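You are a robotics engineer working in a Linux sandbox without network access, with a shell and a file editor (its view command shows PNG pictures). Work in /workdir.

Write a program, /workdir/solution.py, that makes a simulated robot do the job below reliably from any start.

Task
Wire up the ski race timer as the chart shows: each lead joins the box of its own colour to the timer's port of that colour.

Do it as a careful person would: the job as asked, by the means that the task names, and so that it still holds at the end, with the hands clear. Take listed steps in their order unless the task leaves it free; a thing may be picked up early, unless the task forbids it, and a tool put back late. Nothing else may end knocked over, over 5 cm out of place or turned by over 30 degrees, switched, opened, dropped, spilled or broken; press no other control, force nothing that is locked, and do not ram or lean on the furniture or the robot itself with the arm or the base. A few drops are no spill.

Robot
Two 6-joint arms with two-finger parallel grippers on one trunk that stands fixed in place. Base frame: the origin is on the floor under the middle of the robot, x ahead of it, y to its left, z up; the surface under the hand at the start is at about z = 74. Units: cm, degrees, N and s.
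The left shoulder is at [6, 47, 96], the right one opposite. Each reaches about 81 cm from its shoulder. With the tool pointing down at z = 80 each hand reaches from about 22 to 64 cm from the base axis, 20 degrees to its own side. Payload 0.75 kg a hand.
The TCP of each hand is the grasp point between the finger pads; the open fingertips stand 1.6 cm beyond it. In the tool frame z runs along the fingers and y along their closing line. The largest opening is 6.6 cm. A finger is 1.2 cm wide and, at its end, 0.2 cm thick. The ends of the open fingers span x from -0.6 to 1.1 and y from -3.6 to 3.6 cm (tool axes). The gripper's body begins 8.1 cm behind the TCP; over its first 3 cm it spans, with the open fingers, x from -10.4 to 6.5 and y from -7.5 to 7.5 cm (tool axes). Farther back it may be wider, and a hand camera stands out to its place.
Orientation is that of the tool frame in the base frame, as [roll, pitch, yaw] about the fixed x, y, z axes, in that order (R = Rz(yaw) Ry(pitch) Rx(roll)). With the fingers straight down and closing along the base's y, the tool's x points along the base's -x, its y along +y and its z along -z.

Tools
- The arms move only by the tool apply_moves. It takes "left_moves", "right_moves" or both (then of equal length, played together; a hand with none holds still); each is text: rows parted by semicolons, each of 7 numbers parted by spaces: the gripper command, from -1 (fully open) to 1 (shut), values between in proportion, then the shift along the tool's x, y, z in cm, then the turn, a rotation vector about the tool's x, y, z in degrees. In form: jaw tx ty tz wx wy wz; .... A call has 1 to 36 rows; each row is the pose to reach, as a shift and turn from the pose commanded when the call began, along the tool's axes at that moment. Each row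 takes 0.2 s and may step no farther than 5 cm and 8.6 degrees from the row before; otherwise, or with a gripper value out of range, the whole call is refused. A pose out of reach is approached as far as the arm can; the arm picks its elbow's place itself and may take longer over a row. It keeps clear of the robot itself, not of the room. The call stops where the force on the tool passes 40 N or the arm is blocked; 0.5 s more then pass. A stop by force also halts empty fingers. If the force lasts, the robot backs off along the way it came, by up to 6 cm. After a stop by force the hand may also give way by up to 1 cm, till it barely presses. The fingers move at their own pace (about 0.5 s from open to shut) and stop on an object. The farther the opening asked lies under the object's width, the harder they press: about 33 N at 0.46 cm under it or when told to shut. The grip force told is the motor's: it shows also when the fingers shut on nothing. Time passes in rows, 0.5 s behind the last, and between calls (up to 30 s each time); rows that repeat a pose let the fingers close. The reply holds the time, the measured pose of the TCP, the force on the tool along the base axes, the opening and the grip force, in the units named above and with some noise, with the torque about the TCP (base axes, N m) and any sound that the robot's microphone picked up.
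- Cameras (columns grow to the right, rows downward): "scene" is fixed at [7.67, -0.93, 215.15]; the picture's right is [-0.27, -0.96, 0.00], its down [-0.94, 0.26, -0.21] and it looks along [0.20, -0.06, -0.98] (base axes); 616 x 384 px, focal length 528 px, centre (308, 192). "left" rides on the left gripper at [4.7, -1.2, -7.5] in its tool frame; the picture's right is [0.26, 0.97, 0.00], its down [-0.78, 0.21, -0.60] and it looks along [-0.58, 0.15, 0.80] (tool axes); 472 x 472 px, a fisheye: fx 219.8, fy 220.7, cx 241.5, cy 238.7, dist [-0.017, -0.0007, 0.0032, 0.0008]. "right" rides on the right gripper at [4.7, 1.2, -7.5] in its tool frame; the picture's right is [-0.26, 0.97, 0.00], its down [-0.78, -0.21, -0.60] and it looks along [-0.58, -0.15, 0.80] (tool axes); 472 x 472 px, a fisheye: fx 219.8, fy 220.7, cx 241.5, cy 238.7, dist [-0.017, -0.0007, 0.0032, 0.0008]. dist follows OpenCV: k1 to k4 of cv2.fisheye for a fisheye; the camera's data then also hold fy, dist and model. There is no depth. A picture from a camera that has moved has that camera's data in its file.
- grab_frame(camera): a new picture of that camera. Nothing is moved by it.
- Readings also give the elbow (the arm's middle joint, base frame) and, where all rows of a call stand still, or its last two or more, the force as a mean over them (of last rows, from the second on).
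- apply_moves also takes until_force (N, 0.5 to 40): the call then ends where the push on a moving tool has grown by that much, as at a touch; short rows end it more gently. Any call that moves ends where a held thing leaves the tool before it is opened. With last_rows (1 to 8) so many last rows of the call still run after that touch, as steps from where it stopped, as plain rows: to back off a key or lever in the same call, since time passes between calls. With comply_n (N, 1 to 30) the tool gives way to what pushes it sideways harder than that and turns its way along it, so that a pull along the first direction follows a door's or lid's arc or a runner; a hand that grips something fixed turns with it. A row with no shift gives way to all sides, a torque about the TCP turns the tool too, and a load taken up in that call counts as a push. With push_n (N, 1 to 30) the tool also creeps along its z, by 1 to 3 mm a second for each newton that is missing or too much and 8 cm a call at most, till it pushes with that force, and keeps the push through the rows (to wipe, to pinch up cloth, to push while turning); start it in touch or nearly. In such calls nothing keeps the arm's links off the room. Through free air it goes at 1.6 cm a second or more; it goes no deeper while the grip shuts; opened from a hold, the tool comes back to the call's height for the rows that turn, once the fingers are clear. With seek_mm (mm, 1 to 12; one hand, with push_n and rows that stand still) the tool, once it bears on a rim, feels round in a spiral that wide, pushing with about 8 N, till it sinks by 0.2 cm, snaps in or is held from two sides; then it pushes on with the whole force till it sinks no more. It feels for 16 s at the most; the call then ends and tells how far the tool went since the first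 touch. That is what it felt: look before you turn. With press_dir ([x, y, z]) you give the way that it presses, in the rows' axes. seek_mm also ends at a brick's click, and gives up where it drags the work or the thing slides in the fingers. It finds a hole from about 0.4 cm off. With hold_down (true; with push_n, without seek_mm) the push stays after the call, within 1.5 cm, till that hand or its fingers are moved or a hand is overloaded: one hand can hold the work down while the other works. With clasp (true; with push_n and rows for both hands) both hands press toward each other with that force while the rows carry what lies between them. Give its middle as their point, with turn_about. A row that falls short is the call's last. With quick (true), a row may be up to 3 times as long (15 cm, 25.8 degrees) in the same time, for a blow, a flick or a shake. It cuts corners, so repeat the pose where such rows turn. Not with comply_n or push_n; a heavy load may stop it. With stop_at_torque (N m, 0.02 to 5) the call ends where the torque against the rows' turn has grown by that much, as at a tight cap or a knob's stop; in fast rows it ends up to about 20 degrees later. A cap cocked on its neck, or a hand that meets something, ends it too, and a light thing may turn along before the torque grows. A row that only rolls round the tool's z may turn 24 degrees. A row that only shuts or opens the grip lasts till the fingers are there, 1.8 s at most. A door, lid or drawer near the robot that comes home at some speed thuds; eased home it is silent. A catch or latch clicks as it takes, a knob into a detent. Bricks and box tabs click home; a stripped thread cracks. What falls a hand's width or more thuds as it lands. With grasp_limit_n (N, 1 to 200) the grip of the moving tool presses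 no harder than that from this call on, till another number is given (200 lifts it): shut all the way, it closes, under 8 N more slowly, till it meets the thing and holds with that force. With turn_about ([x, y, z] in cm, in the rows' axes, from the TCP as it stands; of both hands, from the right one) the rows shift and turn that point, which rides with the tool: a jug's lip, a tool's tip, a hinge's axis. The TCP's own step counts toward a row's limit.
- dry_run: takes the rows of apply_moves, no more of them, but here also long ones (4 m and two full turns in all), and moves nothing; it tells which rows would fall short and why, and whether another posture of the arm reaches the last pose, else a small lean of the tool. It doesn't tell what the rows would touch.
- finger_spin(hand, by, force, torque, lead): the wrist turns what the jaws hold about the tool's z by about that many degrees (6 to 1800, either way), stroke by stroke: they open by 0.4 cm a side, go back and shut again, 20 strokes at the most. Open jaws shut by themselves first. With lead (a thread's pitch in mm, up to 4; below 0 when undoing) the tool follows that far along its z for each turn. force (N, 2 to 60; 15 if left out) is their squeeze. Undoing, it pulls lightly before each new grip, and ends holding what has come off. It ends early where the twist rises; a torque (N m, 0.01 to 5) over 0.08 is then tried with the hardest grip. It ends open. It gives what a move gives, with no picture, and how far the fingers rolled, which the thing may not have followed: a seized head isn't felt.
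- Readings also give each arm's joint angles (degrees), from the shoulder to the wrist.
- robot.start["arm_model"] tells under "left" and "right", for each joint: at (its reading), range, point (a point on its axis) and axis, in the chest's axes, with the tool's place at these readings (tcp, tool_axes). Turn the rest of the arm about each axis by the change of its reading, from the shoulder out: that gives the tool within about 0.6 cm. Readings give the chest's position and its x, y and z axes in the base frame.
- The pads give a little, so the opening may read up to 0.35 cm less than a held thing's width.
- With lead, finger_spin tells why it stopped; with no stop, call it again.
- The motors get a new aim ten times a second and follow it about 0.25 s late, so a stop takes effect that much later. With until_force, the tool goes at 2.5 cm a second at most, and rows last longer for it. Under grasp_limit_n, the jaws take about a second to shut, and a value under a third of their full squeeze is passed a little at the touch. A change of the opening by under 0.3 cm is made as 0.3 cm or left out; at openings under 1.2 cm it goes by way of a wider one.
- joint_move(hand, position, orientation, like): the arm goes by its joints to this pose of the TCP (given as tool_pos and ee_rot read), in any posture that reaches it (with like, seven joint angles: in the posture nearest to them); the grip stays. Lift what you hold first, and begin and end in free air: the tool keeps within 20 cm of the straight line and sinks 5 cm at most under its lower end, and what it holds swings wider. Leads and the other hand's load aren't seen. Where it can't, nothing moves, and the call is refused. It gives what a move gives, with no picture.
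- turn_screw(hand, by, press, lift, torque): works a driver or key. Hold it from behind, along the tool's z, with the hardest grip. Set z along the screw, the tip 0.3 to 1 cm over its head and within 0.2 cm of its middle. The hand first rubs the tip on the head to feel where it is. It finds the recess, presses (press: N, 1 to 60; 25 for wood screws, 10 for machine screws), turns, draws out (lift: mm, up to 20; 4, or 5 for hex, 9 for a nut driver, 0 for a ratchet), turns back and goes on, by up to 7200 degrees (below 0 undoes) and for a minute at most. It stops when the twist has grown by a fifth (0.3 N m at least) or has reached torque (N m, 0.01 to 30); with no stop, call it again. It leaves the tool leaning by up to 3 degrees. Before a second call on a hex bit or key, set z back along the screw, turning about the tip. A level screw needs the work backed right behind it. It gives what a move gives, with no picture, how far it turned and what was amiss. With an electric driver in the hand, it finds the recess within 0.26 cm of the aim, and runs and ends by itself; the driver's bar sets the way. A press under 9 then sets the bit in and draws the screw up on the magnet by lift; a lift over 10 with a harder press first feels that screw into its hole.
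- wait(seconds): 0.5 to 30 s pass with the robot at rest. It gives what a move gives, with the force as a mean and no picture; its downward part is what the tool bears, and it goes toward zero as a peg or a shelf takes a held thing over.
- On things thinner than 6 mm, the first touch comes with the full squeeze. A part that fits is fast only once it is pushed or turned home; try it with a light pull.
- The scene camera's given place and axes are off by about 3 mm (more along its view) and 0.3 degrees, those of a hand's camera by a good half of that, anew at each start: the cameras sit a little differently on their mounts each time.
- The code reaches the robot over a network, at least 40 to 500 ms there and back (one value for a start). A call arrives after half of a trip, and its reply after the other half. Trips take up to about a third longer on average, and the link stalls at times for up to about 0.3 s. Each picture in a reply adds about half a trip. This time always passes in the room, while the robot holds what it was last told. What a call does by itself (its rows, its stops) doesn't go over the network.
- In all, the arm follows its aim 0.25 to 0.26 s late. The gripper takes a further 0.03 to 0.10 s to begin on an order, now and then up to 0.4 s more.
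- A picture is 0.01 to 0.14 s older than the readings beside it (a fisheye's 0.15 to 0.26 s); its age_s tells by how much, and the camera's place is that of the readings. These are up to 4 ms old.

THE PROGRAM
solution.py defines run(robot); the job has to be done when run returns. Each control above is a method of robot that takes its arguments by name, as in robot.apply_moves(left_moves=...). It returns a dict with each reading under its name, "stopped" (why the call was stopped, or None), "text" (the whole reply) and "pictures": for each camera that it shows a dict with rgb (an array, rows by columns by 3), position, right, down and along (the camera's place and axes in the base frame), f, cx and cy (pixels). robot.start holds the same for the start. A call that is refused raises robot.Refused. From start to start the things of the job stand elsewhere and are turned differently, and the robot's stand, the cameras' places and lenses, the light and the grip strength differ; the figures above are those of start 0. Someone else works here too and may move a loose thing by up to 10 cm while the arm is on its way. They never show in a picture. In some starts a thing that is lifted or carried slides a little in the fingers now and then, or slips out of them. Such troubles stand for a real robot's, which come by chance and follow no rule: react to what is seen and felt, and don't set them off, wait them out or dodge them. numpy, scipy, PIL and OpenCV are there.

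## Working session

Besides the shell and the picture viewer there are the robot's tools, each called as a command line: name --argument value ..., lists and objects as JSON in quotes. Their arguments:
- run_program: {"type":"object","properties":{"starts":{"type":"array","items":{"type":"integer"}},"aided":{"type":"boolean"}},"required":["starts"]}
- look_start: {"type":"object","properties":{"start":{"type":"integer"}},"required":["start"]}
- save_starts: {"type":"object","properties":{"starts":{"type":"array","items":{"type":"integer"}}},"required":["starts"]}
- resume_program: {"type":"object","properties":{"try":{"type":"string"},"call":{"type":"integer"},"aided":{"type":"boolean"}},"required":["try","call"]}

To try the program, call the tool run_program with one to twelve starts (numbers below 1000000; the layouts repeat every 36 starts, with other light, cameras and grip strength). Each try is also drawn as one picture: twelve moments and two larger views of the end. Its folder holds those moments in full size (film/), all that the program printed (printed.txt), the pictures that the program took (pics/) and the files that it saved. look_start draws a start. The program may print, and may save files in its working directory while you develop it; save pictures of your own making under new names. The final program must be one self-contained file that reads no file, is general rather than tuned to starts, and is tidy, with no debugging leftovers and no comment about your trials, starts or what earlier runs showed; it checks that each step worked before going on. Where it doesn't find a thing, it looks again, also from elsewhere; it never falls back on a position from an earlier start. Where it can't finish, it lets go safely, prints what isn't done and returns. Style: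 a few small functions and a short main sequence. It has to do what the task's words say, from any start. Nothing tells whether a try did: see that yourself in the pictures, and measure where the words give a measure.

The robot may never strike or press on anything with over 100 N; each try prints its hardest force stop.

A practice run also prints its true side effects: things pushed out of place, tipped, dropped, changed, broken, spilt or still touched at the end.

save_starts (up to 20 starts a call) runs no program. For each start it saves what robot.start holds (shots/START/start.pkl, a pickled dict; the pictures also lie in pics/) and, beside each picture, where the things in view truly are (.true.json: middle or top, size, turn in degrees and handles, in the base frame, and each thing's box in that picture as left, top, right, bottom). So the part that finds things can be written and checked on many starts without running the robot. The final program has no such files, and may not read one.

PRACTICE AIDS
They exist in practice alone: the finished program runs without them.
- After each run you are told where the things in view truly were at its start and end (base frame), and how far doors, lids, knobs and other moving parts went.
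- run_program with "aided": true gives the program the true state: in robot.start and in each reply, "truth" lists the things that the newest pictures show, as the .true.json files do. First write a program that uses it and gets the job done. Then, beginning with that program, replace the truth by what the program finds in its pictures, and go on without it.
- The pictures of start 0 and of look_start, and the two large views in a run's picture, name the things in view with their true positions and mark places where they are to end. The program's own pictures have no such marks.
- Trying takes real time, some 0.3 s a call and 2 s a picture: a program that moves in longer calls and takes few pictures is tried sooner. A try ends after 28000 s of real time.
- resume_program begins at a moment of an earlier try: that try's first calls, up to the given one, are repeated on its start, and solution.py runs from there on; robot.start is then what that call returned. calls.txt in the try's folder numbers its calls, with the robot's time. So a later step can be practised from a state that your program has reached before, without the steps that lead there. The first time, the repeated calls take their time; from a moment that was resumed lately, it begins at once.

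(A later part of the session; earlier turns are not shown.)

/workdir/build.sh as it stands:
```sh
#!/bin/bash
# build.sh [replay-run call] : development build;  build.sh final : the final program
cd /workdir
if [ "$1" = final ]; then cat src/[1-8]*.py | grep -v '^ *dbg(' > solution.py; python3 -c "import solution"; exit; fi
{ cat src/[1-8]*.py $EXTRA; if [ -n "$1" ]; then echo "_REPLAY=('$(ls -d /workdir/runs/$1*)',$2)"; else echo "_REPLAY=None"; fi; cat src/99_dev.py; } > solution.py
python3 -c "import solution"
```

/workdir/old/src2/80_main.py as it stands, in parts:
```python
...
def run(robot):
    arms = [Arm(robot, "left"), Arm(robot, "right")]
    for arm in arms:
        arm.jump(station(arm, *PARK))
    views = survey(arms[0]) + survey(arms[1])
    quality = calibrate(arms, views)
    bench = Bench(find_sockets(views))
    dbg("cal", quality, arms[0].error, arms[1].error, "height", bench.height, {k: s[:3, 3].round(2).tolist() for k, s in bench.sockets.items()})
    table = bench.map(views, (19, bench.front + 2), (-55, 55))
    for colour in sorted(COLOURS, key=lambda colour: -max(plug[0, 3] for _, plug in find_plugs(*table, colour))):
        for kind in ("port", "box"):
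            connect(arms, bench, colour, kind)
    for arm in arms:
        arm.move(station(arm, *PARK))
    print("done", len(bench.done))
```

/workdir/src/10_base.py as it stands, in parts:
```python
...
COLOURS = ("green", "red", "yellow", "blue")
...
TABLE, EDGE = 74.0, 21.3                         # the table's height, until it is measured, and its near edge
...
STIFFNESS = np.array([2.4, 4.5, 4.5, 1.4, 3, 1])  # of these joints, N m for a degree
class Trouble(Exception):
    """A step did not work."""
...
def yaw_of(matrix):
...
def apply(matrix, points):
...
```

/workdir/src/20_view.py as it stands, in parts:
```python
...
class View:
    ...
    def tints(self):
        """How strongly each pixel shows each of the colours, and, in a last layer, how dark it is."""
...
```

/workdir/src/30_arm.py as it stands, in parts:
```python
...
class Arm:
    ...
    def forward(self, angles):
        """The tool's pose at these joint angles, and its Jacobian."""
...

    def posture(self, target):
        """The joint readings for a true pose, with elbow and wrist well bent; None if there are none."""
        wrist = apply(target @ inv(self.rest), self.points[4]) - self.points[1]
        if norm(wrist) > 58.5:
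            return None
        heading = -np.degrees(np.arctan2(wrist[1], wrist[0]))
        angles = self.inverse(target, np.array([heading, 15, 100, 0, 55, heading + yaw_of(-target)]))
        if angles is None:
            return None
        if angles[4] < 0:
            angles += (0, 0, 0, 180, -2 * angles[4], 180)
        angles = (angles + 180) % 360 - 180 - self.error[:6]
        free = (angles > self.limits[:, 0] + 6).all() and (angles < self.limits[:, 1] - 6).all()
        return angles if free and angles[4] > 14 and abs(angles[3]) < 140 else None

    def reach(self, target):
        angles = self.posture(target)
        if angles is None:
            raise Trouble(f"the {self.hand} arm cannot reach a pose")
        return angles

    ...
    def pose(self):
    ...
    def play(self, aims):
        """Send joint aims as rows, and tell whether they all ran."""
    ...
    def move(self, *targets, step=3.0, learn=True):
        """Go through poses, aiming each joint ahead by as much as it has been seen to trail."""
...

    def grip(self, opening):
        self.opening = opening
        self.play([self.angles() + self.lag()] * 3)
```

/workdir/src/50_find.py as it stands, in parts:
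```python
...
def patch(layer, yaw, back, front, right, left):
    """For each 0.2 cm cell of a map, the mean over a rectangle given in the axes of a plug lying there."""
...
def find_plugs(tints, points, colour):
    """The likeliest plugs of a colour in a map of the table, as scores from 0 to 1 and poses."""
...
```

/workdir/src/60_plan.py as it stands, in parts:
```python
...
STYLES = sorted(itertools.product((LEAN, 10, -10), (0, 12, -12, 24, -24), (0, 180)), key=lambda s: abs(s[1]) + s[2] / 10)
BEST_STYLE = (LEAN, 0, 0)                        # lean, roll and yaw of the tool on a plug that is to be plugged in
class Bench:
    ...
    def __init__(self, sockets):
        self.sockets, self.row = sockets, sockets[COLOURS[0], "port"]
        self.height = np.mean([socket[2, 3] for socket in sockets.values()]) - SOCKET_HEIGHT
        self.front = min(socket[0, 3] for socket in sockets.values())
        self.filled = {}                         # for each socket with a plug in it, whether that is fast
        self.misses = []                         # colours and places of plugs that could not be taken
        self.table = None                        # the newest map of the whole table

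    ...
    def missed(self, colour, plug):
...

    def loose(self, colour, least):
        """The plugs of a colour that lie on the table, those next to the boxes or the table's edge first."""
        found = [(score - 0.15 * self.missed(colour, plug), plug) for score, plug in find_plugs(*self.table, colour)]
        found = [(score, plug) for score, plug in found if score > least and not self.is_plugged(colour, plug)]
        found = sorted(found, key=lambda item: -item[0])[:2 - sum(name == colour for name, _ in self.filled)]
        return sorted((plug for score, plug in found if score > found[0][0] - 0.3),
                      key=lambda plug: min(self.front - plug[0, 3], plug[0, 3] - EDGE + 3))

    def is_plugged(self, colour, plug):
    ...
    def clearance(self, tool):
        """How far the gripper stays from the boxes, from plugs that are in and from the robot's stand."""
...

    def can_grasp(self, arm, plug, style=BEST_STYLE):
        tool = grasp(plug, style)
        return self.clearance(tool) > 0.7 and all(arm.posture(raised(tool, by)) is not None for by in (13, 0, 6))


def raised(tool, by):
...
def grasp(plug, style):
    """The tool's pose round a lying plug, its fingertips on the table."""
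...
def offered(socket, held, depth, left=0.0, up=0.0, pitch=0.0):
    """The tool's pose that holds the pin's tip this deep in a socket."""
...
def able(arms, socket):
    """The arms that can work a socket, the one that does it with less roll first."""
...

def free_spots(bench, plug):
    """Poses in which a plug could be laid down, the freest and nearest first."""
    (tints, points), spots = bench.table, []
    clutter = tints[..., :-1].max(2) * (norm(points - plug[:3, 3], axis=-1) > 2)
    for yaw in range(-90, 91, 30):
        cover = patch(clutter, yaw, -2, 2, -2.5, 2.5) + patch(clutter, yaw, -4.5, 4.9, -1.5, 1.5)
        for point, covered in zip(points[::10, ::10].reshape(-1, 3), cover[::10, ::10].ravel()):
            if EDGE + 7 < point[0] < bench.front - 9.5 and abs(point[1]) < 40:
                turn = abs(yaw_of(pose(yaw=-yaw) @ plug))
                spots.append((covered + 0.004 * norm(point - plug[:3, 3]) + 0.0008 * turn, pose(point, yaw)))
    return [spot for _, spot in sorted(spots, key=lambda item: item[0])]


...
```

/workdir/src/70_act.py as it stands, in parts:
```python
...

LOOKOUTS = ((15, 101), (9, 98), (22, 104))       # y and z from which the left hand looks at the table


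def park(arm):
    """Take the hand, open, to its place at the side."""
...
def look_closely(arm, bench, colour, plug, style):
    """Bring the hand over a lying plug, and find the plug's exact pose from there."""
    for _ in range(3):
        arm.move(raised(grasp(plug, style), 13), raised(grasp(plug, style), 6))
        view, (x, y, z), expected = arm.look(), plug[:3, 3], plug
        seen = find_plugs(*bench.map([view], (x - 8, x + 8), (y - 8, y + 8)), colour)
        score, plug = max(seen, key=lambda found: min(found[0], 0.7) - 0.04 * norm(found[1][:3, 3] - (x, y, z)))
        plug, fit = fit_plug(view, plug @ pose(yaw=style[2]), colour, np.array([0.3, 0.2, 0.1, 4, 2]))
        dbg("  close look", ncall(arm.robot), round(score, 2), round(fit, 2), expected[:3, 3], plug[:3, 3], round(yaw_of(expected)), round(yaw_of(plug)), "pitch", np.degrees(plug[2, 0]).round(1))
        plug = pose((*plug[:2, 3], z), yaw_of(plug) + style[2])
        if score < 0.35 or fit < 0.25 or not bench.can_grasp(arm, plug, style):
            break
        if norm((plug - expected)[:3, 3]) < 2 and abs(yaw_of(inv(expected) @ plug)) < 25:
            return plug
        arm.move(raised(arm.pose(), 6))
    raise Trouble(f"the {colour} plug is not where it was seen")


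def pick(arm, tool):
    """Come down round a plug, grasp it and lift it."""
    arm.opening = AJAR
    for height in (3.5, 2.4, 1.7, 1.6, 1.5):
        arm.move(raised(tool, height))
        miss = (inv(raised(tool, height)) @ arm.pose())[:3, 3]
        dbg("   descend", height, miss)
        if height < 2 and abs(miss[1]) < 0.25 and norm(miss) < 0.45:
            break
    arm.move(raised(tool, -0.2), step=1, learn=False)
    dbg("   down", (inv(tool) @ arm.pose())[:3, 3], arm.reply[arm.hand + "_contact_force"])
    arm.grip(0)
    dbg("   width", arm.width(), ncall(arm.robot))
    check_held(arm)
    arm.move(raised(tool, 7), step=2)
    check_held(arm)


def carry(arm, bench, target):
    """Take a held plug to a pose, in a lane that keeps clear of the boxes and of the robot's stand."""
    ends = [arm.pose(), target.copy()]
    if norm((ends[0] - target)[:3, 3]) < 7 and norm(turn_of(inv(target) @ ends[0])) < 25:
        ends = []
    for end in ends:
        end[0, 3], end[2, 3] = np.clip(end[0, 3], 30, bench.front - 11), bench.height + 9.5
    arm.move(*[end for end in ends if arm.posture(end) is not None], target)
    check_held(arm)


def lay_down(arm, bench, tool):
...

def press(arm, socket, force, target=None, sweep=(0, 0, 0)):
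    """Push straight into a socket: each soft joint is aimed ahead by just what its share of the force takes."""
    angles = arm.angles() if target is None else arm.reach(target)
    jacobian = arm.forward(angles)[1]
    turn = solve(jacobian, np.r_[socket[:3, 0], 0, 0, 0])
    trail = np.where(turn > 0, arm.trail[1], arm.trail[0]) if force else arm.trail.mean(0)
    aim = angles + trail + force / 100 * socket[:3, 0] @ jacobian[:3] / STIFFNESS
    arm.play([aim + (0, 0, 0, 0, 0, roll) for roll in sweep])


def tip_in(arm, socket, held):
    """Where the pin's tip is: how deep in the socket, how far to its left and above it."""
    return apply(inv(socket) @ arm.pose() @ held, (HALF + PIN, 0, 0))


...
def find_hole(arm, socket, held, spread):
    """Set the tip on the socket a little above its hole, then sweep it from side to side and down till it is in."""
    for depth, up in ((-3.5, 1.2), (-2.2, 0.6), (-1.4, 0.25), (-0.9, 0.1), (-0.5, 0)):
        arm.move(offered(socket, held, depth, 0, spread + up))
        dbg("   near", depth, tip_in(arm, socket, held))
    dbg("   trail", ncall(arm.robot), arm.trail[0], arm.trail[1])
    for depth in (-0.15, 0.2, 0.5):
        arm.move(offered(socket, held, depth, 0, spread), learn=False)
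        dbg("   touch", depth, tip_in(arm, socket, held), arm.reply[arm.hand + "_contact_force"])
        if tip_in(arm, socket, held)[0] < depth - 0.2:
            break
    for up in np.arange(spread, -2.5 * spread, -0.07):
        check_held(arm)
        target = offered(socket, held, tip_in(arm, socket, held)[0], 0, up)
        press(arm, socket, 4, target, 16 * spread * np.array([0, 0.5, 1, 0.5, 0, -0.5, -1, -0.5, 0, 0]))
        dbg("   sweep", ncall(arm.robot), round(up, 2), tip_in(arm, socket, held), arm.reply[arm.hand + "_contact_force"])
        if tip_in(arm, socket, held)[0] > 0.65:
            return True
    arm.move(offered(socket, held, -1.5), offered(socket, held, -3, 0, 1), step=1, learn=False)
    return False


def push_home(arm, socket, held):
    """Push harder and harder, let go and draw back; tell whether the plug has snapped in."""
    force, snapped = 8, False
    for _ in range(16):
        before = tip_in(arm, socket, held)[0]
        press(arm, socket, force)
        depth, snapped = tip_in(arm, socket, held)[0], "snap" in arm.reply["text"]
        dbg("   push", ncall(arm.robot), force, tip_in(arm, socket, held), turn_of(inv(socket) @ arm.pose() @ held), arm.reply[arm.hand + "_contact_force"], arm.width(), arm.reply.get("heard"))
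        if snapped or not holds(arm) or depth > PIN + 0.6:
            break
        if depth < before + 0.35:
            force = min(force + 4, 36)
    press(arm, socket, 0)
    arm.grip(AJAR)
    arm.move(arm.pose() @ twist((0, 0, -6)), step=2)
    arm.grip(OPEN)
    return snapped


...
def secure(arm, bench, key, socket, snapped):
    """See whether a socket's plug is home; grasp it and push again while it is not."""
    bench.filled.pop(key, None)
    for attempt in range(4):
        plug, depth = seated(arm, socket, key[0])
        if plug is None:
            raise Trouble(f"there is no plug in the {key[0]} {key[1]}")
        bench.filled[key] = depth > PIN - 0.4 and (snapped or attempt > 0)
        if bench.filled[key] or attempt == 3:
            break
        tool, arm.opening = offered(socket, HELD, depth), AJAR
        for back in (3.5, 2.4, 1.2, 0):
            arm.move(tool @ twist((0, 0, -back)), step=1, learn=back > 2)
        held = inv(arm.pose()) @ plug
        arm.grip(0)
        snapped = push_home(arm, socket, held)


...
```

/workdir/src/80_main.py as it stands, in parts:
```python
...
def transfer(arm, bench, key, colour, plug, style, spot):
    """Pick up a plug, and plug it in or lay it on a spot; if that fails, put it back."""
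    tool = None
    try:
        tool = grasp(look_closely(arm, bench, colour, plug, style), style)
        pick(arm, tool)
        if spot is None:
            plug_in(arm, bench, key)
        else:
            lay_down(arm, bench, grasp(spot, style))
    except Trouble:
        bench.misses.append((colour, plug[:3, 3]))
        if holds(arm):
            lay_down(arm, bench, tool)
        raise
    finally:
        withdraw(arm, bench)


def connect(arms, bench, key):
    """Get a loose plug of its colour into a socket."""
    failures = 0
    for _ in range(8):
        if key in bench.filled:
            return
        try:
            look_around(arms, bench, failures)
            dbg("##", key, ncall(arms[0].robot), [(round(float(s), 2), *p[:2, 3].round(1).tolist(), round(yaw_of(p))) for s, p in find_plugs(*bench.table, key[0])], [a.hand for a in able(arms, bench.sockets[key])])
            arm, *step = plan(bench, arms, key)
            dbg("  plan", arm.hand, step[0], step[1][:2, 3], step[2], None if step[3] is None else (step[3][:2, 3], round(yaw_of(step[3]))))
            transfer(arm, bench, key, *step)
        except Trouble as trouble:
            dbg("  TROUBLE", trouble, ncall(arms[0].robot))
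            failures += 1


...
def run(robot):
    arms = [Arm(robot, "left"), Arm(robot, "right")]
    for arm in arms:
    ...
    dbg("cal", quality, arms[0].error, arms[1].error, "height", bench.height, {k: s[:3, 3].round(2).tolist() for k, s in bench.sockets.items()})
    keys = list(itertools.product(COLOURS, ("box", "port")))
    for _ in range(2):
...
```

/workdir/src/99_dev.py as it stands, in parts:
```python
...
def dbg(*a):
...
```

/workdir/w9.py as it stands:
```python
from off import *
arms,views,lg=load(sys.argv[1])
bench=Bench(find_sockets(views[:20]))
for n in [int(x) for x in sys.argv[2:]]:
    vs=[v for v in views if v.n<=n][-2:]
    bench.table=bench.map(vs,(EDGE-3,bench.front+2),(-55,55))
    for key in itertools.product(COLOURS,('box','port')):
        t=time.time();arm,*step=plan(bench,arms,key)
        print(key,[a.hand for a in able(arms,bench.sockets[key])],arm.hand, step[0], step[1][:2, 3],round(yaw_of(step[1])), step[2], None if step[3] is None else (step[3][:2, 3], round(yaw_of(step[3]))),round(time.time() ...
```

```bash
cd /workdir; python3 - <<'E'
import re
def sub(f,a,b):
    s=open(f).read(); assert s.count(a)==1,(f,a,s.count(a)); open(f,'w').write(s.replace(a,b))
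f='src/30_arm.py'
sub(f,'''    def posture(self, target):
        """The joint readings for a true pose, with elbow and wrist well bent; None if there are none."""
        wrist = apply(target @ inv(self.rest), self.points[4]) - self.points[1]
        if norm(wrist) > 58.5:''','''    def posture(self, target, spare=4):
        """The joint readings for a true pose, elbow and wrist bent with degrees to spare; None if there are none."""
        wrist = apply(target @ inv(self.rest), self.points[4]) - self.points[1]
        if norm(wrist) > 59.1 - 0.15 * spare:''')
sub(f,'''        free = (angles > self.limits[:, 0] + 6).all() and (angles < self.limits[:, 1] - 6).all()
        return angles if free and angles[4] > 14 and abs(angles[3]) < 140 else None''','''        free = np.min([angles - self.limits[:, 0], self.limits[:, 1] - angles]) > 2 + spare
        return angles if free and angles[4] > 10 + spare and abs(angles[3]) < 156 - 4 * spare else None''')
sub(f,'''        angles = self.posture(target)
        if angles is None:
            raise''','''        angles = self.posture(target, spare=0)
        if angles is None:
            raise''')
sub(f,'''        angles = self.posture(target)
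        self.command, self.astray''','''        angles = self.reach(target)
        self.command, self.astray''')
sub(f,'''    def grip(self, opening):
''','''    def press(self, target, axes, forces, rolls=0):
        """Press at a pose with one force after another: each soft joint is aimed ahead by what its share takes."""
        angles = self.reach(target)
        jacobian = self.forward(angles)[1]
        onward = solve(jacobian, np.r_[axes[:3, 0], 0, 0, 0]) > 0
        leads = np.array(forces) @ axes[:3, :3].T @ jacobian[:3] / 100 / STIFFNESS
        leads *= min(1, 7 / abs(leads).max())
        leads[:, 5] += rolls
        self.play(angles + np.where(onward, self.trail[1], self.trail[0]) + leads)

    def relax(self):
        """Stay, but stop pressing on anything."""
        self.play([self.angles() + self.trail.mean(0)] * 2)

    def grip(self, opening):
''')
f='src/70_act.py'
s=open(f).read()
a=s.index('def press(');b=s.index('def tip_in(')
open(f,'w').write(s[:a]+s[b:])
sub(f,'''        target = offered(socket, held, tip_in(arm, socket, held)[0], 0, up)
        press(arm, socket, 4, target, 16 * spread * np.array([0, 0.5, 1, 0.5, 0, -0.5, -1, -0.5, 0, 0]))
''','''        target = offered(socket, held, tip_in(arm, socket, held)[0], 0, up)
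        arm.press(target, socket, [(4, 0, 0)] * len(SWEEP), spread * SWEEP)
''')
sub(f,'''def push_home(arm, socket, held):
    """Push harder and harder, let go and draw back; tell whether the plug has snapped in."""
    force, snapped = 8, False
    for _ in range(16):
        before = tip_in(arm, socket, held)[0]
        press(arm, socket, force)
''','''def push_home(arm, socket, held, most=28):
    """Push harder and harder with a wiggle, let go and draw back; tell whether the plug has snapped in."""
    force, snapped = 8, False
    for _ in range(12):
        before = tip_in(arm, socket, held)[0]
        arm.press(offered(socket, held, before), socket, [(force, *side) for side in WIGGLE])
''')
sub(f,'''        if depth < before + 0.35:
            force = min(force + 4, 36)
    press(arm, socket, 0)
''','''        if depth < before + 0.5:
            force = min(force + 4, most)
    arm.relax()
''')
sub(f,"snapped = push_home(arm, socket, held)","snapped = push_home(arm, socket, held, 30 + 2 * attempt)")
sub(f,'''LOOKOUTS = ((15, 101), (9, 98), (22, 104))       # y and z from which the left hand looks at the table
''','''LOOKOUTS = ((15, 101), (9, 98), (22, 104))       # y and z from which the left hand looks at the table
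SWEEP = np.array([0, 8, 16, 8, 0, -8, -16, -8, 0, 0])  # rolls of the wrist that sweep a pin's tip 1 cm to each side
WIGGLE = [(6, 8)] * 2 + [(6, -8)] * 2 + [(-6, 8)] * 2 + [(-6, -8)] * 2 + [(0, 0)]  # N to the left and up in a push
''')
sub(f,'''    arm.move(raised(tool, -0.2), step=1, learn=False)
    dbg("   down", (inv(tool) @ arm.pose())[:3, 3], arm.reply[arm.hand + "_contact_force"])
''','''    arm.move(raised(tool, -0.15), step=1, learn=False)
    dbg("   down", (inv(tool) @ arm.pose())[:3, 3], arm.reply[arm.hand + "_contact_force"])
    arm.relax()
    dbg("   relaxed", (inv(tool) @ arm.pose())[:3, 3], arm.reply[arm.hand + "_contact_force"])
''')
sub(f,"not bench.can_grasp(arm, plug, style):","not bench.can_grasp(arm, plug, style, spare=0):")
sub(f,"    arm.move(*[end for end in ends if arm.posture(end) is not None], target)","    arm.move(*[end for end in ends if arm.posture(end) is not None], target, step=2.4)")
f='src/60_plan.py'
sub(f,'''    def can_grasp(self, arm, plug, style=BEST_STYLE):
        tool = grasp(plug, style)
        return self.clearance(tool) > 0.7 and all(arm.posture(raised(tool, by)) is not None for by in (13, 0, 6))
''','''    def can_grasp(self, arm, plug, style=BEST_STYLE, spare=4):
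        tool = grasp(plug, style)
        return self.clearance(tool) > 0.3 + spare / 8 and all(
            arm.posture(raised(tool, by), spare) is not None for by in (13, 0, 6))
''')
sub(f,'''        """The plugs of a colour that lie on the table, those next to the boxes or the table's edge first."""''','''        """The plugs of a colour that lie on the table."""''')
sub(f,'''[:2 - sum(name == colour for name, _ in self.filled)]
        return sorted((plug for score, plug in found if score > found[0][0] - 0.3),
                      key=lambda plug: min(self.front - plug[0, 3], plug[0, 3] - EDGE + 3))
''','''[:2 - self.ends_in(colour)]
        return [plug for score, plug in found if score > found[0][0] - 0.3]

    def ends_in(self, colour):
        return sum(name == colour for name, _ in self.filled)

    def in_the_way(self, plug, key):
        """Whether a plug lies where it could not be taken once this socket is filled."""
        x, y, _ = (inv(self.sockets[key]) @ plug)[:3, 3]
        return x > -8 and abs(y) < 5.5
''')
sub(f,'''        self.table = None  ''','''        self.laid = np.zeros(3)                  # where a plug was last laid down
        self.table = None  ''')
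s=open(f).read()
a=s.index('def free_spots(')
open(f,'w').write(s[:a]+'''def free_spots(bench, colour, plug):
    """Poses to lay a plug down in, the freest and nearest first; a lead with no end in must not trail to the edge."""
    (tints, points), spots = bench.table, []
    clutter = tints[..., :-1].max(2) * (norm(points - plug[:3, 3], axis=-1) > 2)
    for yaw in range(-90, 91, 15):
        cover = patch(clutter, yaw, -2, 2, -2.5, 2.5) + patch(clutter, yaw, -4.5, 4.9, -1.5, 1.5)
        turn, tail = abs(yaw_of(pose(yaw=-yaw) @ plug)), 25 * np.cos(np.radians(yaw))
        for point, covered in zip(points[::10, ::10].reshape(-1, 3), cover[::10, ::10].ravel()):
            if EDGE + 7 < point[0] < bench.front - 9.5 and abs(point[1]) < 40:
                risk = 0 if bench.ends_in(colour) else max(EDGE + 11 + tail - point[0], 0) + 0.1 * turn
                spots.append((covered + 0.004 * norm(point - plug[:3, 3]) + 0.0008 * turn + 0.015 * risk, pose(point, yaw)))
    return [spot for _, spot in sorted(spots, key=lambda item: item[0])]


def plan_relay(bench, arms, takers, colour, plug):
    """An arm, a style of grasp, and a spot from which a taker can grasp the plug even if it turns; None if none."""
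    grasps = [(arm, style) for style in STYLES for arm in sorted(arms, key=lambda arm: arm not in takers)
              if bench.can_grasp(arm, plug, style)]
    skip = bench.missed(colour, plug) // 2 % max(len(grasps), 1)
    spots, grasps = free_spots(bench, colour, plug), grasps[skip:] + grasps[:skip]

    @functools.cache
    def good(index):
        return any(all(bench.can_grasp(taker, spots[index] @ pose(yaw=turn)) for turn in (12, -12)) for taker in takers)

    for first, (arm, style) in itertools.product(range(0, len(spots), 150), grasps):
        for index in range(first, min(first + 150, len(spots))):
            if good(index) and bench.can_grasp(arm, spots[index], style):
                return arm, colour, plug, style, spots[index]
    return None


def steps(bench, arms, key):
    """Steps toward filling a socket, the best first: arm, colour, plug, style of grasp, and where to lay it, if at all.

    Of two loose plugs the one nearer to the table's edge goes first, as its pull swings the other away from there.
    """
    for colour in COLOURS:
        for plug in bench.loose(colour, 0.6) if colour != key[0] else ():
            if bench.in_the_way(plug, key) and bench.missed(colour, plug) < 3:
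                yield plan_relay(bench, arms, arms, colour, plug)
    colour, takers = key[0], able(arms, bench.sockets[key])
    for plug in sorted(bench.loose(colour, 0.25), key=lambda plug: (
            bench.missed(colour, plug) // 3, norm(plug[:3, 3] - bench.laid) > 4, not bench.in_the_way(plug, key), plug[0, 3])):
        for arm in takers:
            if bench.can_grasp(arm, plug) and bench.missed(colour, plug) < 2:
                yield arm, colour, plug, BEST_STYLE, None
        yield plan_relay(bench, arms, takers, colour, plug)


def plan(bench, arms, key):
    for step in filter(None, steps(bench, arms, key)):
        return step
    raise Trouble(f"no {key[0]} plug lies where it can be grasped")
''')
f='src/80_main.py'
sub(f,'''            lay_down(arm, bench, grasp(spot, style))
''','''            lay_down(arm, bench, grasp(spot, style))
            bench.laid = spot[:3, 3]
''')
sub(f,'("box", "port")','("port", "box")')
sub(f,'''        if key in bench.filled:
            return
''','''        if key in bench.filled or failures > 3:
            return
''')
E
sed -i "s/('box','port')/('port','box')/" w9.py; python3 w9.py 020_start0 50 ; python3 w9.py 020_start2 50 173;  python3 w9.py 018 50
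```

```text
('green', 'port') ['left', 'right'] right green [ 37.9 -18. ] 120 (10, 0, 0) (array([ 38.3, -17. ]), 90) 4.8
('green', 'box') ['left'] right green [ 37.9 -18. ] 120 (30, -12, 0) (array([34.3, 15. ]), 90) 4.8
('red', 'port') ['left', 'right'] left red [33.7 -4. ] -90 (30, 0, 0) None 4.1
('red', 'box') ['right'] left red [33.7 -4. ] -90 (30, 0, 0) (array([34.3, -9. ]), -90) 4.4
('yellow', 'port') ['right', 'left'] right yellow [ 27.7 -17.8] 90 (30, 0, 0) None 4.1
('yellow', 'box') ['left'] right yellow [ 27.7 -17.8] 90 (30, 0, 0) (array([34.3, 13. ]), 90) 4.3
('blue', 'port') ['right'] right green [ 42.3 -15.8] 120 (-10, -12, 0) (array([ 38.3, -11. ]), 90) 1.3
('blue', 'box') ['right'] left blue [23.5  7.8] -90 (30, -24, 0) (array([30.3, -7. ]), -90) 4.4
('green', 'port') ['left', 'right'] right green [ 37.5 -11. ] 110 (30, 0, 0) None 4.1
('green', 'box') ['left'] right green [ 37.5 -11. ] 110 (30, 0, 0) (array([34.3,  9. ]), 90) 4.4
('red', 'port') ['left', 'right'] left red [36.3  2.6] -90 (30, 0, 0) None 4.1
('red', 'box') ['right'] right yellow [ 43.3 -20.6] 90 (-10, -24, 0) (array([ 34.3, -21. ]), 90) 2.2
('yellow', 'port') ['right', 'left'] right yellow [ 38.7 -20.8] 90 (30, 0, 0) None 4.1
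('yellow', 'box') ['left'] right yellow [ 38.7 -20.8] 90 (30, 0, 0) (array([34.3,  9. ]), 90) 4.5
('blue', 'port') ['right', 'left'] right green [42.1 -9.6] 110 (-10, -12, 0) (array([38.3, -5. ]), 90) 1.3
('blue', 'box') ['right'] left blue [26.1  9.2] -110 (30, 0, 0) (array([32.3, -9. ]), -90) 4.3
('green', 'port') ['left'] left red [46.1 12. ] -100 (-10, 12, 0) (array([42.3, 11. ]), -90) 1.4
('green', 'box') ['left'] right green [ 43.3 -18.4] -80 (30, 0, 0) (array([36.3, -9. ]), -90) 5.0
('red', 'port') ['left', 'right'] left red [46.1 12. ] -100 (-10, 12, 0) (array([42.3, 11. ]), -90) 4.9
('red', 'box') ['right'] left red [46.1 12. ] -100 (10, 24, 0) (array([34.3, -9. ]), -90) 4.8
('yellow', 'port') ['right', 'left'] right yellow [46.3 -6.8] -110 (-10, 12, 0) (array([38.3, -3. ]), -90) 4.9
('yellow', 'box') ['left'] right yellow [42.1 -4.4] 60 (30, 0, 0) (array([40.3, 11. ]), 75) 4.9
('blue', 'port') ['right'] left blue [28.9  7.2] -100 (30, 0, 0) (array([34.3, -9. ]), -90) 4.9
('blue', 'box') ['right'] left blue [28.9  7.2] -100 (30, 0, 0) (array([34.3, -9. ]), -90) 4.8Traceback (most recent call last):
  File "/workdir/w9.py", line 8, in <module>
    t=time.time();arm,*step=plan(bench,arms,key)
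                            ~~~~^^^^^^^^^^^^^^^^
  File "<string>", line 619, in plan
off.Trouble: no green plug lies where it can be grasped
```

```bash
cd /workdir; python3 - <<'E'
def sub(f,a,b):
    s=open(f).read(); assert s.count(a)==1,(f,a,s.count(a)); open(f,'w').write(s.replace(a,b))
f='src/60_plan.py'
sub(f,'''    def loose(self, colour, least):
        """The plugs of a colour that lie on the table."""
        found = [(score - 0.15 * self.missed(colour, plug), plug) for score, plug in find_plugs(*self.table, colour)]
''','''    def loose(self, colour, least, near=None):
        """The plugs of a colour that lie on the table, or on the strip of it that leads to a socket."""
        strip = slice(None) if near is None else abs(self.table[1][0, :, 1] - self.sockets[near][1, 3]) < 11
        found = find_plugs(*[layers[:, strip] for layers in self.table], colour)
        found = [(score - 0.15 * self.missed(colour, plug), plug) for score, plug in found]
''')
sub(f,"bench.loose(colour, 0.6) if","bench.loose(colour, 0.6, key) if")
E
python3 w9.py 020_start0 50 2>&1 | tail -8; ./build.sh
```

```text
('green', 'port') ['left', 'right'] right green [ 37.9 -18. ] 120 (10, 0, 0) (array([ 38.3, -17. ]), 90) 2.2
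('green', 'box') ['left'] right green [ 37.9 -18. ] 120 (30, -12, 0) (array([34.3, 15. ]), 90) 2.3
('red', 'port') ['left', 'right'] left red [33.7 -4. ] -90 (30, 0, 0) None 1.8
('red', 'box') ['right'] left red [33.7 -4. ] -90 (30, 0, 0) (array([34.3, -9. ]), -90) 2.2
('yellow', 'port') ['right', 'left'] right yellow [ 27.7 -17.8] 90 (30, 0, 0) None 1.9
('yellow', 'box') ['left'] right yellow [ 27.7 -17.8] 90 (30, 0, 0) (array([34.3, 13. ]), 90) 2.1
('blue', 'port') ['right'] right green [ 42.3 -15.8] 120 (-10, -12, 0) (array([ 38.3, -11. ]), 90) 0.5
('blue', 'box') ['right'] left blue [23.5  7.8] -90 (30, -24, 0) (array([30.3, -7. ]), -90) 2.3
```

run_program --starts '[3,4,6,7]' --aided true

```text
start 3: the program ran to its end; ended at 1567 s after 763 calls; force stops 1, the hardest at 40 N; side effects: none; picture: runs/025_start3/film.png
truly, at the start (base frame, cm): green lead middle [44.6, -26.3, 74.3]; green jack plug middle [40.2, -9.8, 74.7], turned 7.0 degrees; green jack plug middle [45.0, -9.3, 74.7], turned 7.0 degrees; red lead middle [36.1, 32.2, 74.3]; red jack plug middle [41.2, 16.0, 74.7], turned -154.0 degrees; red jack plug middle [45.5, 18.1, 74.7], turned 26.0 degrees; yellow lead middle [25.1, -33.5, 74.3]; yellow jack plug middle [25.1, -16.5, 74.7], turned 172.0 degrees; yellow jack plug middle [29.8, -17.1, 74.7], turned 172.0 degrees; blue lead middle [31.9, 17.0, 74.3]; blue jack plug middle [31.4, 0.0, 74.7], turned 6.0 degrees; blue jack plug middle [36.1, 0.5, 74.7], turned 6.0 degrees
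truly, at the end (base frame, cm): green lead middle [31.9, 5.4, 74.8]; green jack plug middle [48.5, 7.8, 78.5], turned 88.0 degrees; green jack plug middle [46.6, -0.5, 74.7], turned -138.0 degrees; red lead middle [36.1, -10.2, 75.7]; red jack plug middle [48.5, 2.6, 78.5], turned -92.0 degrees; red jack plug middle [48.5, -21.0, 78.5], turned -89.0 degrees; yellow lead middle [37.6, 2.0, 76.3]; yellow jack plug middle [48.5, 21.5, 78.5], turned -84.0 degrees; yellow jack plug middle [48.5, -2.6, 78.5], turned 88.0 degrees; blue lead middle [38.1, -19.5, 76.2]; blue jack plug middle [48.5, -7.8, 78.5], turned 92.0 degrees; blue jack plug middle [48.5, -37.0, 78.5], turned -92.0 degrees
Not plugged in: green box

start 4: the program ran to its end; ended at 1467 s after 806 calls; force stops 6, the hardest at 40 N; side effects: none; picture: runs/025_start4/film.png
truly, at the start (base frame, cm): green lead middle [42.6, -16.7, 74.3]; green jack plug middle [37.2, -0.6, 74.7], turned 10.0 degrees; green jack plug middle [42.0, 0.3, 74.7], turned 10.0 degrees; red lead middle [47.9, 23.9, 76.7]; red jack plug middle [38.8, 11.1, 74.7], turned 155.0 degrees; red jack plug middle [43.2, 9.1, 74.7], turned 156.0 degrees; yellow lead middle [27.0, -34.6, 74.3]; yellow jack plug middle [27.1, -17.6, 74.7], turned 171.0 degrees; yellow jack plug middle [31.8, -18.3, 74.7], turned 171.0 degrees; blue lead middle [36.2, 22.6, 74.3]; blue jack plug middle [26.4, 8.7, 74.7], turned -27.0 degrees; blue jack plug middle [30.7, 6.5, 74.7], turned -27.0 degrees
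truly, at the end (base frame, cm): green lead middle [44.5, 12.7, 78.4]; green jack plug middle [48.5, 7.8, 78.5], turned 90.0 degrees; green jack plug middle [48.5, 36.0, 78.5], turned 89.0 degrees; red lead middle [42.1, -6.7, 77.3]; red jack plug middle [48.5, 2.6, 78.5], turned 93.0 degrees; red jack plug middle [48.3, -21.0, 78.5], turned 89.0 degrees; yellow lead middle [39.2, 2.4, 77.5]; yellow jack plug middle [48.1, -2.6, 78.5], turned -93.0 degrees; yellow jack plug middle [48.5, 21.5, 78.5], turned -89.0 degrees; blue lead middle [39.1, -17.7, 76.6]; blue jack plug middle [48.5, -7.8, 78.5], turned 91.0 degrees; blue jack plug middle [48.5, -37.0, 78.5], turned -92.0 degrees
All four leads are plugged in at both ends.

start 6: the program ran to its end; ended at 1409 s after 755 calls; force stops 2, the hardest at 43 N; side effects: none; picture: runs/025_start6/film.png
truly, at the start (base frame, cm): green lead middle [42.9, -24.7, 74.3]; green jack plug middle [35.8, -9.2, 74.7], turned 16.0 degrees; green jack plug middle [40.5, -7.8, 74.7], turned 16.0 degrees; red lead middle [45.5, 19.2, 76.8]; red jack plug middle [38.3, 5.1, 74.7], turned 152.0 degrees; red jack plug middle [42.6, 2.8, 74.7], turned 152.0 degrees; yellow lead middle [24.6, -14.7, 74.3]; yellow jack plug middle [25.8, 2.3, 74.7], turned 168.0 degrees; yellow jack plug middle [30.5, 1.3, 74.7], turned 168.0 degrees; blue lead middle [32.3, 34.2, 74.3]; blue jack plug middle [24.7, 18.9, 74.7], turned -18.0 degrees; blue jack plug middle [29.3, 17.4, 74.7], turned -18.0 degrees; wiring chart middle [75.2, 7.3, 87.3], turned -106.0 degrees
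truly, at the end (base frame, cm): green lead middle [39.5, 21.1, 76.9]; green jack plug middle [48.5, 12.8, 78.5], turned -88.0 degrees; green jack plug middle [48.5, 41.0, 78.5], turned 90.0 degrees; red lead middle [41.3, -5.6, 74.9]; red jack plug middle [48.4, -16.0, 78.5], turned 90.0 degrees; red jack plug middle [51.1, -7.7, 74.8], turned -69.0 degrees; yellow lead middle [43.8, 20.8, 79.0]; yellow jack plug middle [48.4, 2.4, 78.5], turned -89.0 degrees; yellow jack plug middle [48.5, 26.5, 78.5], turned -90.0 degrees; blue lead middle [35.8, -17.3, 75.8]; blue jack plug middle [48.5, -2.8, 78.5], turned -92.0 degrees; blue jack plug middle [48.5, -32.0, 78.5], turned 88.0 degrees
Not plugged in: red port

start 7: the program ran to its end; ended at 1100 s after 580 calls; force stops 2, the hardest at 40 N; side effects: none; picture: runs/025_start7/film.png
truly, at the start (base frame, cm): green lead middle [42.4, -35.0, 74.3]; green jack plug middle [41.2, -18.7, 74.7], turned 8.0 degrees; green jack plug middle [46.1, -18.1, 74.7], turned 8.0 degrees; red lead middle [39.0, 27.9, 74.3]; red jack plug middle [36.7, 11.1, 74.7], turned -180.0 degrees; red jack plug middle [41.5, 11.1, 74.7], turned 0.0 degrees; yellow lead middle [37.8, -19.0, 74.3]; yellow jack plug middle [32.2, -4.2, 74.7], turned -150.0 degrees; yellow jack plug middle [36.4, -1.8, 74.7], turned -150.0 degrees; blue lead middle [27.9, 35.7, 74.3]; blue jack plug middle [26.9, 18.7, 74.7], turned 5.0 degrees; blue jack plug middle [31.7, 19.1, 74.7], turned 5.0 degrees
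truly, at the end (base frame, cm): green lead middle [39.7, 16.1, 75.9]; green jack plug middle [48.5, 7.8, 78.5], turned 82.0 degrees; green jack plug middle [48.4, 36.0, 78.5], turned 90.0 degrees; red lead middle [38.5, -6.3, 76.7]; red jack plug middle [48.4, 2.6, 78.5], turned -91.0 degrees; red jack plug middle [48.5, -21.0, 78.5], turned -91.0 degrees; yellow lead middle [39.4, 6.1, 77.2]; yellow jack plug middle [48.5, 21.5, 78.5], turned -90.0 degrees; yellow jack plug middle [48.4, -2.6, 78.5], turned -90.0 degrees; blue lead middle [41.0, -14.2, 76.5]; blue jack plug middle [48.5, -7.8, 78.5], turned 90.0 degrees; blue jack plug middle [48.5, -37.0, 78.5], turned -90.0 degrees
All four leads are plugged in at both ends.
```

```bash
cd /workdir; for d in runs/025*; do echo $d; tail -1 $d/dbg.txt; done
```

```text
runs/025_start3
real time 2346 calls 763
runs/025_start4
real time 2699 calls 806
runs/025_start6
real time 2296 calls 755
runs/025_start7
real time 2100 calls 580
```

```bash
cd /workdir; cat > rep.sh <<'E'
#!/bin/bash
grep '^##\|TROUBLE\|plan\|measure\|seated\|real time\|Trace\|Error\|snap\|^cal\|REFUSED\|stopped\|tug' runs/$1*/dbg.txt | sed 's/np.float64//g; s/array//g; s/  */ /g; s/apply_moves stopped: stopped in//; s/the force on the tool passed its limit at/FORCE/; s/(the readings are from after the stop)//; s/; the commanded.*//; s/ q \[.*//; s/\(^##.*), (.*), \)(.*), (.*)\]/\1]/' | cut -c1-${2:-120}
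E
./rep.sh 025_start4
```

```text
cal 0.5771706704349191 [ 0.13 0.24 -0.33 0.22 -0.25 0.37 0.27 0.17 -0.06 0.01 0.13 0.06] [ 0.31 -0.28 0.05 -1.56 0.8 -2.
## ('green', 'port') 50 [(1.0, 42.1, -0.8, 100), (0.96, 37.3, -1.8, 100), ] ['left', 'right']
 plan left red [43.7 9.8] (-10, 24, 0) (([38.3, 5. ]), -90)
## ('green', 'port') 73 [(1.01, 42.1, -1.0, 100), (0.93, 37.3, -1.8, 100), ] ['left', 'right']
 plan right green [37.3 -1.8] (30, 0, 0) None
 measure 84 0.42 held [ 0.07 0.03 -0.1 ] [ 0.01 -1.35 0.64] socket [ 0. 0.02 -0.08]
 push 98 12 [3.12 0.11 0.07] [ 0.5 -0.22 0.27] [-8.7, 7.8, 2.7] 1.35 snap
 seated 103 0.41 3.15 [-1.35 0.05 -0. ] [-0. 0.01 0.25]
## ('green', 'box') 111 [(1.08, 43.7, -0.2, 60), (0.26, 41.5, -3.6, -120), ] ['left']
 plan right green [43.7 -0.2] (30, -12, 0) (([38.3, -1. ]), 15)
## ('green', 'box') 132 [(1.07, 38.5, -1.0, 30), (0.28, 47.9, 6.6, -90), ] ['left']
 plan right green [38.5 -1. ] (30, 0, 0) (([38.3, -1. ]), 0)
## ('green', 'box') 153 [(1.05, 38.7, -1.0, 30), (0.29, 47.9, 6.6, -80), ] ['left']
 plan right green [38.7 -1. ] (30, 0, 0) (([38.3, -1. ]), 0)
## ('green', 'box') 174 [(1.07, 38.7, -1.0, 30), (0.26, 35.3, -2.8, -150), ] ['left']
 plan right green [38.7 -1. ] (30, 0, 0) (([38.3, -1. ]), 0)
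## ('green', 'box') 195 [(1.06, 38.7, -1.0, 30), (0.29, 47.9, 6.6, -90), ] ['left']
 plan right green [38.7 -1. ] (30, 0, 0) (([38.3, 1. ]), 15)
## ('green', 'box') 216 [(1.06, 38.3, 0.8, 40), (0.29, 47.9, 6.6, -90), ] ['left']
 plan right green [38.3 0.8] (30, 0, 0) (([38.3, 1. ]), 15)
## ('green', 'box') 237 [(1.03, 38.7, 1.0, 40), (0.25, 22.7, 6.2, -50), ] ['left']
 plan right green [38.7 1. ] (30, 0, 0) (([38.3, 1. ]), 15)
## ('green', 'box') 258 [(1.06, 38.3, 0.8, 40), (0.24, 47.9, 6.6, -90), ] ['left']
 plan right green [38.3 0.8] (30, 0, 0) (([38.3, 1. ]), 15)
## ('red', 'port') 279 [(1.0, 39.3, 11.8, -110), (0.68, 38.7, 6.0, -130), ] ['left', 'right']
 plan left red [39.3 11.8] (-10, 0, 0) (([32.3, 29. ]), -90)
## ('red', 'port') 300 [(1.01, 31.9, 29.0, -110), (0.74, 39.1, 7.6, -100), ] ['left', 'right']
 plan left red [31.9 29. ] (30, 0, 0) None
 measure 312 0.4 held [ 0.05 0.08 -0.04] [-0. -1.57 -0.15] socket [ 0. 0.04 -0.09]
 push 326 16 [ 3.02 0.11 -0.04] [-0.31 0.16 0.32] [-23.2, 2.8, 4.6] 1.35 snap
 seated 331 0.41 2.94 [-1.56 0.04 -0. ] [-0. 0.21 0.02]
## ('red', 'box') 339 [(0.71, 39.9, 7.2, -80), (0.24, 29.9, 10.2, -20), ] ['right']
 plan left red [39.9 7.2] (10, 0, 0) (([30.3, 1. ]), -30)
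## ('red', 'box') 360 [(0.56, 30.7, 1.2, -30), (0.26, 30.7, -0.4, -150), ] ['right']
 plan right red [30.7 1.2] (30, 0, 0) None
 call 370  row 16 (right hand): FORCE 40 N 
 TROUBLE the right arm did not get to its goal 376
## ('red', 'box') 382 [(0.74, 30.9, 0.2, -40), (0.22, 47.1, 2.0, -10), ] ['right']
 plan right red [30.9 0.2] (30, 0, 0) None
 measure 393 0.34 held [ 0.25 -0.02 -0.11] [ 0.03 -12.08 0.33] socket [ 0. 0.03 -0.06]
 push 409 28 [ 3.41 -0.02 -0.1 ] [ 0.23 -0.15 0.06] [-24.2, 4.5, -9.7] 1.35 snap
 seated 414 0.4 2.98 [-1.52 0.01 0.05] [ 0. -0.35 0.73]
## ('yellow', 'port') 422 [(0.89, 26.9, -18.8, 80), (0.85, 30.3, -17.0, 90), ] ['right', 'left']
 plan right yellow [ 26.9 -18.8] (10, 0, 0) (([ 34.3, -21. ]), 90)
## ('yellow', 'port') 443 [(0.94, 30.3, -17.0, 90), (0.88, 34.5, -19.6, 70), ] ['right', 'left']
 plan right yellow [ 34.5 -19.6] (30, 0, 0) None
 measure 455 0.43 held [ 0.28 0.01 -0.05] [ 0. -2.64 0.03] socket [ 0. 0.05 -0. ]
 call 471  row 3 (right hand): FORCE 40 N 
 call 474  row 3 (right hand): FORCE 40 N 
 call 475  row 4 (right hand): FORCE 40 N 
 seated 481 0.47 2.77 [-1.73 0.04 0.02] [-0. 0.09 0.01]
 call 494  row 3 (right hand): FORCE 40 N 
 call 496  row 4 (right hand): FORCE 40 N 
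 seated 503 0.46 2.77 [-1.73 0.04 0.02] [ 0. 0.1 -0.14]
## ('yellow', 'box') 511 [(0.9, 35.3, -13.6, 60), (0.36, 47.7, -1.2, 100), ] ['left']
 plan right yellow [ 35.3 -13.6] (10, 0, 0) (([36.3, 5. ]), 45)
## ('yellow', 'box') 532 [(0.97, 38.3, 5.8, 60), (0.37, 47.7, -1.4, 100), ] ['left']
 plan left yellow [38.3 5.8] (30, 0, 0) None
 measure 543 0.36 held [0.05 0.05 0.23] [-0.01 6.27 0.22] socket [ 0. -0.03 -0.06]
 push 559 28 [3.01 0.11 0.02] [-0.36 -0.05 0.44] [-35.9, 5.7, 4.0] 1.35 snap
 seated 564 0.41 2.95 [-1.55 0.03 0.08] [ 0. -0.52 0.04]
## ('blue', 'port') 572 [(0.99, 26.9, 9.2, -120), (0.83, 31.1, 7.4, -120), ] ['right', 'left']
 plan left blue [26.9 9.2] (30, 0, 0) None
 measure 584 0.43 held [-0.4 -0.01 -0.02] [-0. -0.53 -0.51] socket [ 0. 0.14 -0.22]
 push 601 28 [ 3.08 -0.08 0.19] [-0.14 -0.28 -0.49] [-26.2, 5.1, 1.1] 1.35 snap
 seated 606 0.4 3.01 [-1.49 0.01 0.02] [-0. -0. -0.92]
## ('blue', 'box') 614 [(0.71, 31.5, 7.4, -110), (0.32, 47.7, -7.0, -70), ] ['right']
 plan left blue [31.5 7.4] (30, 0, 0) (([30.3, -9. ]), -90)
## ('blue', 'box') 635 [(0.98, 36.3, -10.4, -80), (0.4, 35.5, -6.2, 110), ] ['right']
 plan right blue [ 36.3 -10.4] (30, 0, 0) None
 measure 646 0.41 held [-0.25 -0.02 -0.21] [ 0.02 6.5 -0.38] socket [ 0. 0.15 -0.08]
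 measure 665 0.42 held [-0.26 -0.02 -0.18] [ 0.01 6.27 -0.25] socket [0. 0.17 0.02]
 push 680 20 [ 3.38 -0.16 0.03] [ 0.2 -0.38 -0.48] [-32.2, -1.7, 7.8] 1.35 snap
 seated 685 0.37 3.12 [-1.38 -0.15 0.06] [ 0. -0.69 0.43]
 seated 689 0.42 2.76 [-1.74 0.05 -0.02] [ 0. 0.09 -0.05]
 seated 693 0.37 2.81 [-1.69 0.08 0.02] [ 0. 0.04 -0.11]
 seated 697 0.42 2.79 [-1.71 0.08 0.06] [-0. -0.15 -0.04]
 seated 701 0.47 2.7 [-1.8 0.04 0.01] [ 0. 0.08 -0.01]
 seated 705 0.43 2.76 [-1.74 -0.01 0.05] [ 0. -0.15 0.48]
 seated 709 0.39 2.95 [-1.55 0.01 -0.02] [ 0. 0.25 -0.4 ]
 seated 713 0.38 3.01 [-1.49 0.01 0.05] [ 0. -0.21 0.12]
## ('green', 'box') 721 [(0.93, 32.3, 5.2, 110), (0.27, 33.9, 1.6, -70), ] ['left']
 plan right green [32.3 5.2] (30, 0, 0) (([34.3, 9. ]), 90)
## ('green', 'box') 742 [(0.98, 34.3, 9.2, 100), (0.27, 45.7, 5.4, 100), ] ['left']
 plan left green [34.3 9.2] (30, 0, 0) None
 measure 753 0.4 held [-0.08 0.09 -0.06] [ 0.01 -2.07 0.35] socket [ 0. -0.03 -0.18]
 push 767 20 [3.08 0.1 0.13] [ 0.11 -0.65 0.41] [-19.5, -0.3, 4.0] 1.35 snap
 seated 772 0.39 3.13 [-1.37 -0.02 0.04] [ 0. -0.51 0.08]
 seated 776 0.4 2.84 [-1.66 0. -0.02] [-0. 0.19 0.16]
 seated 780 0.37 2.81 [-1.69 0.05 0. ] [ 0. 0.17 -0.31]
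 seated 784 0.46 2.84 [-1.66 0.09 0.04] [-0. -0.41 -0.36]
 seated 788 0.45 2.69 [-1.81 0.02 0.01] [-0. 0.09 0.1 ]
 seated 792 0.38 2.73 [-1.77 -0.01 0.07] [-0. -0.09 -0.05]
 seated 796 0.38 3.02 [-1.48 0.02 -0.01] [ 0. 0.05 -0.38]
 seated 800 0.37 2.99 [-1.51 0.02 0.08] [ 0. -0.22 0.25]
 seated 804 0.4 3.02 [-1.48 -0.06 0.02] [ 0. -0.39 0.17]
real time 2699 calls 806
```

```bash
cd /workdir; python3 maps.py 025_start4 0 18
```

```text
0.5771706704349191
```

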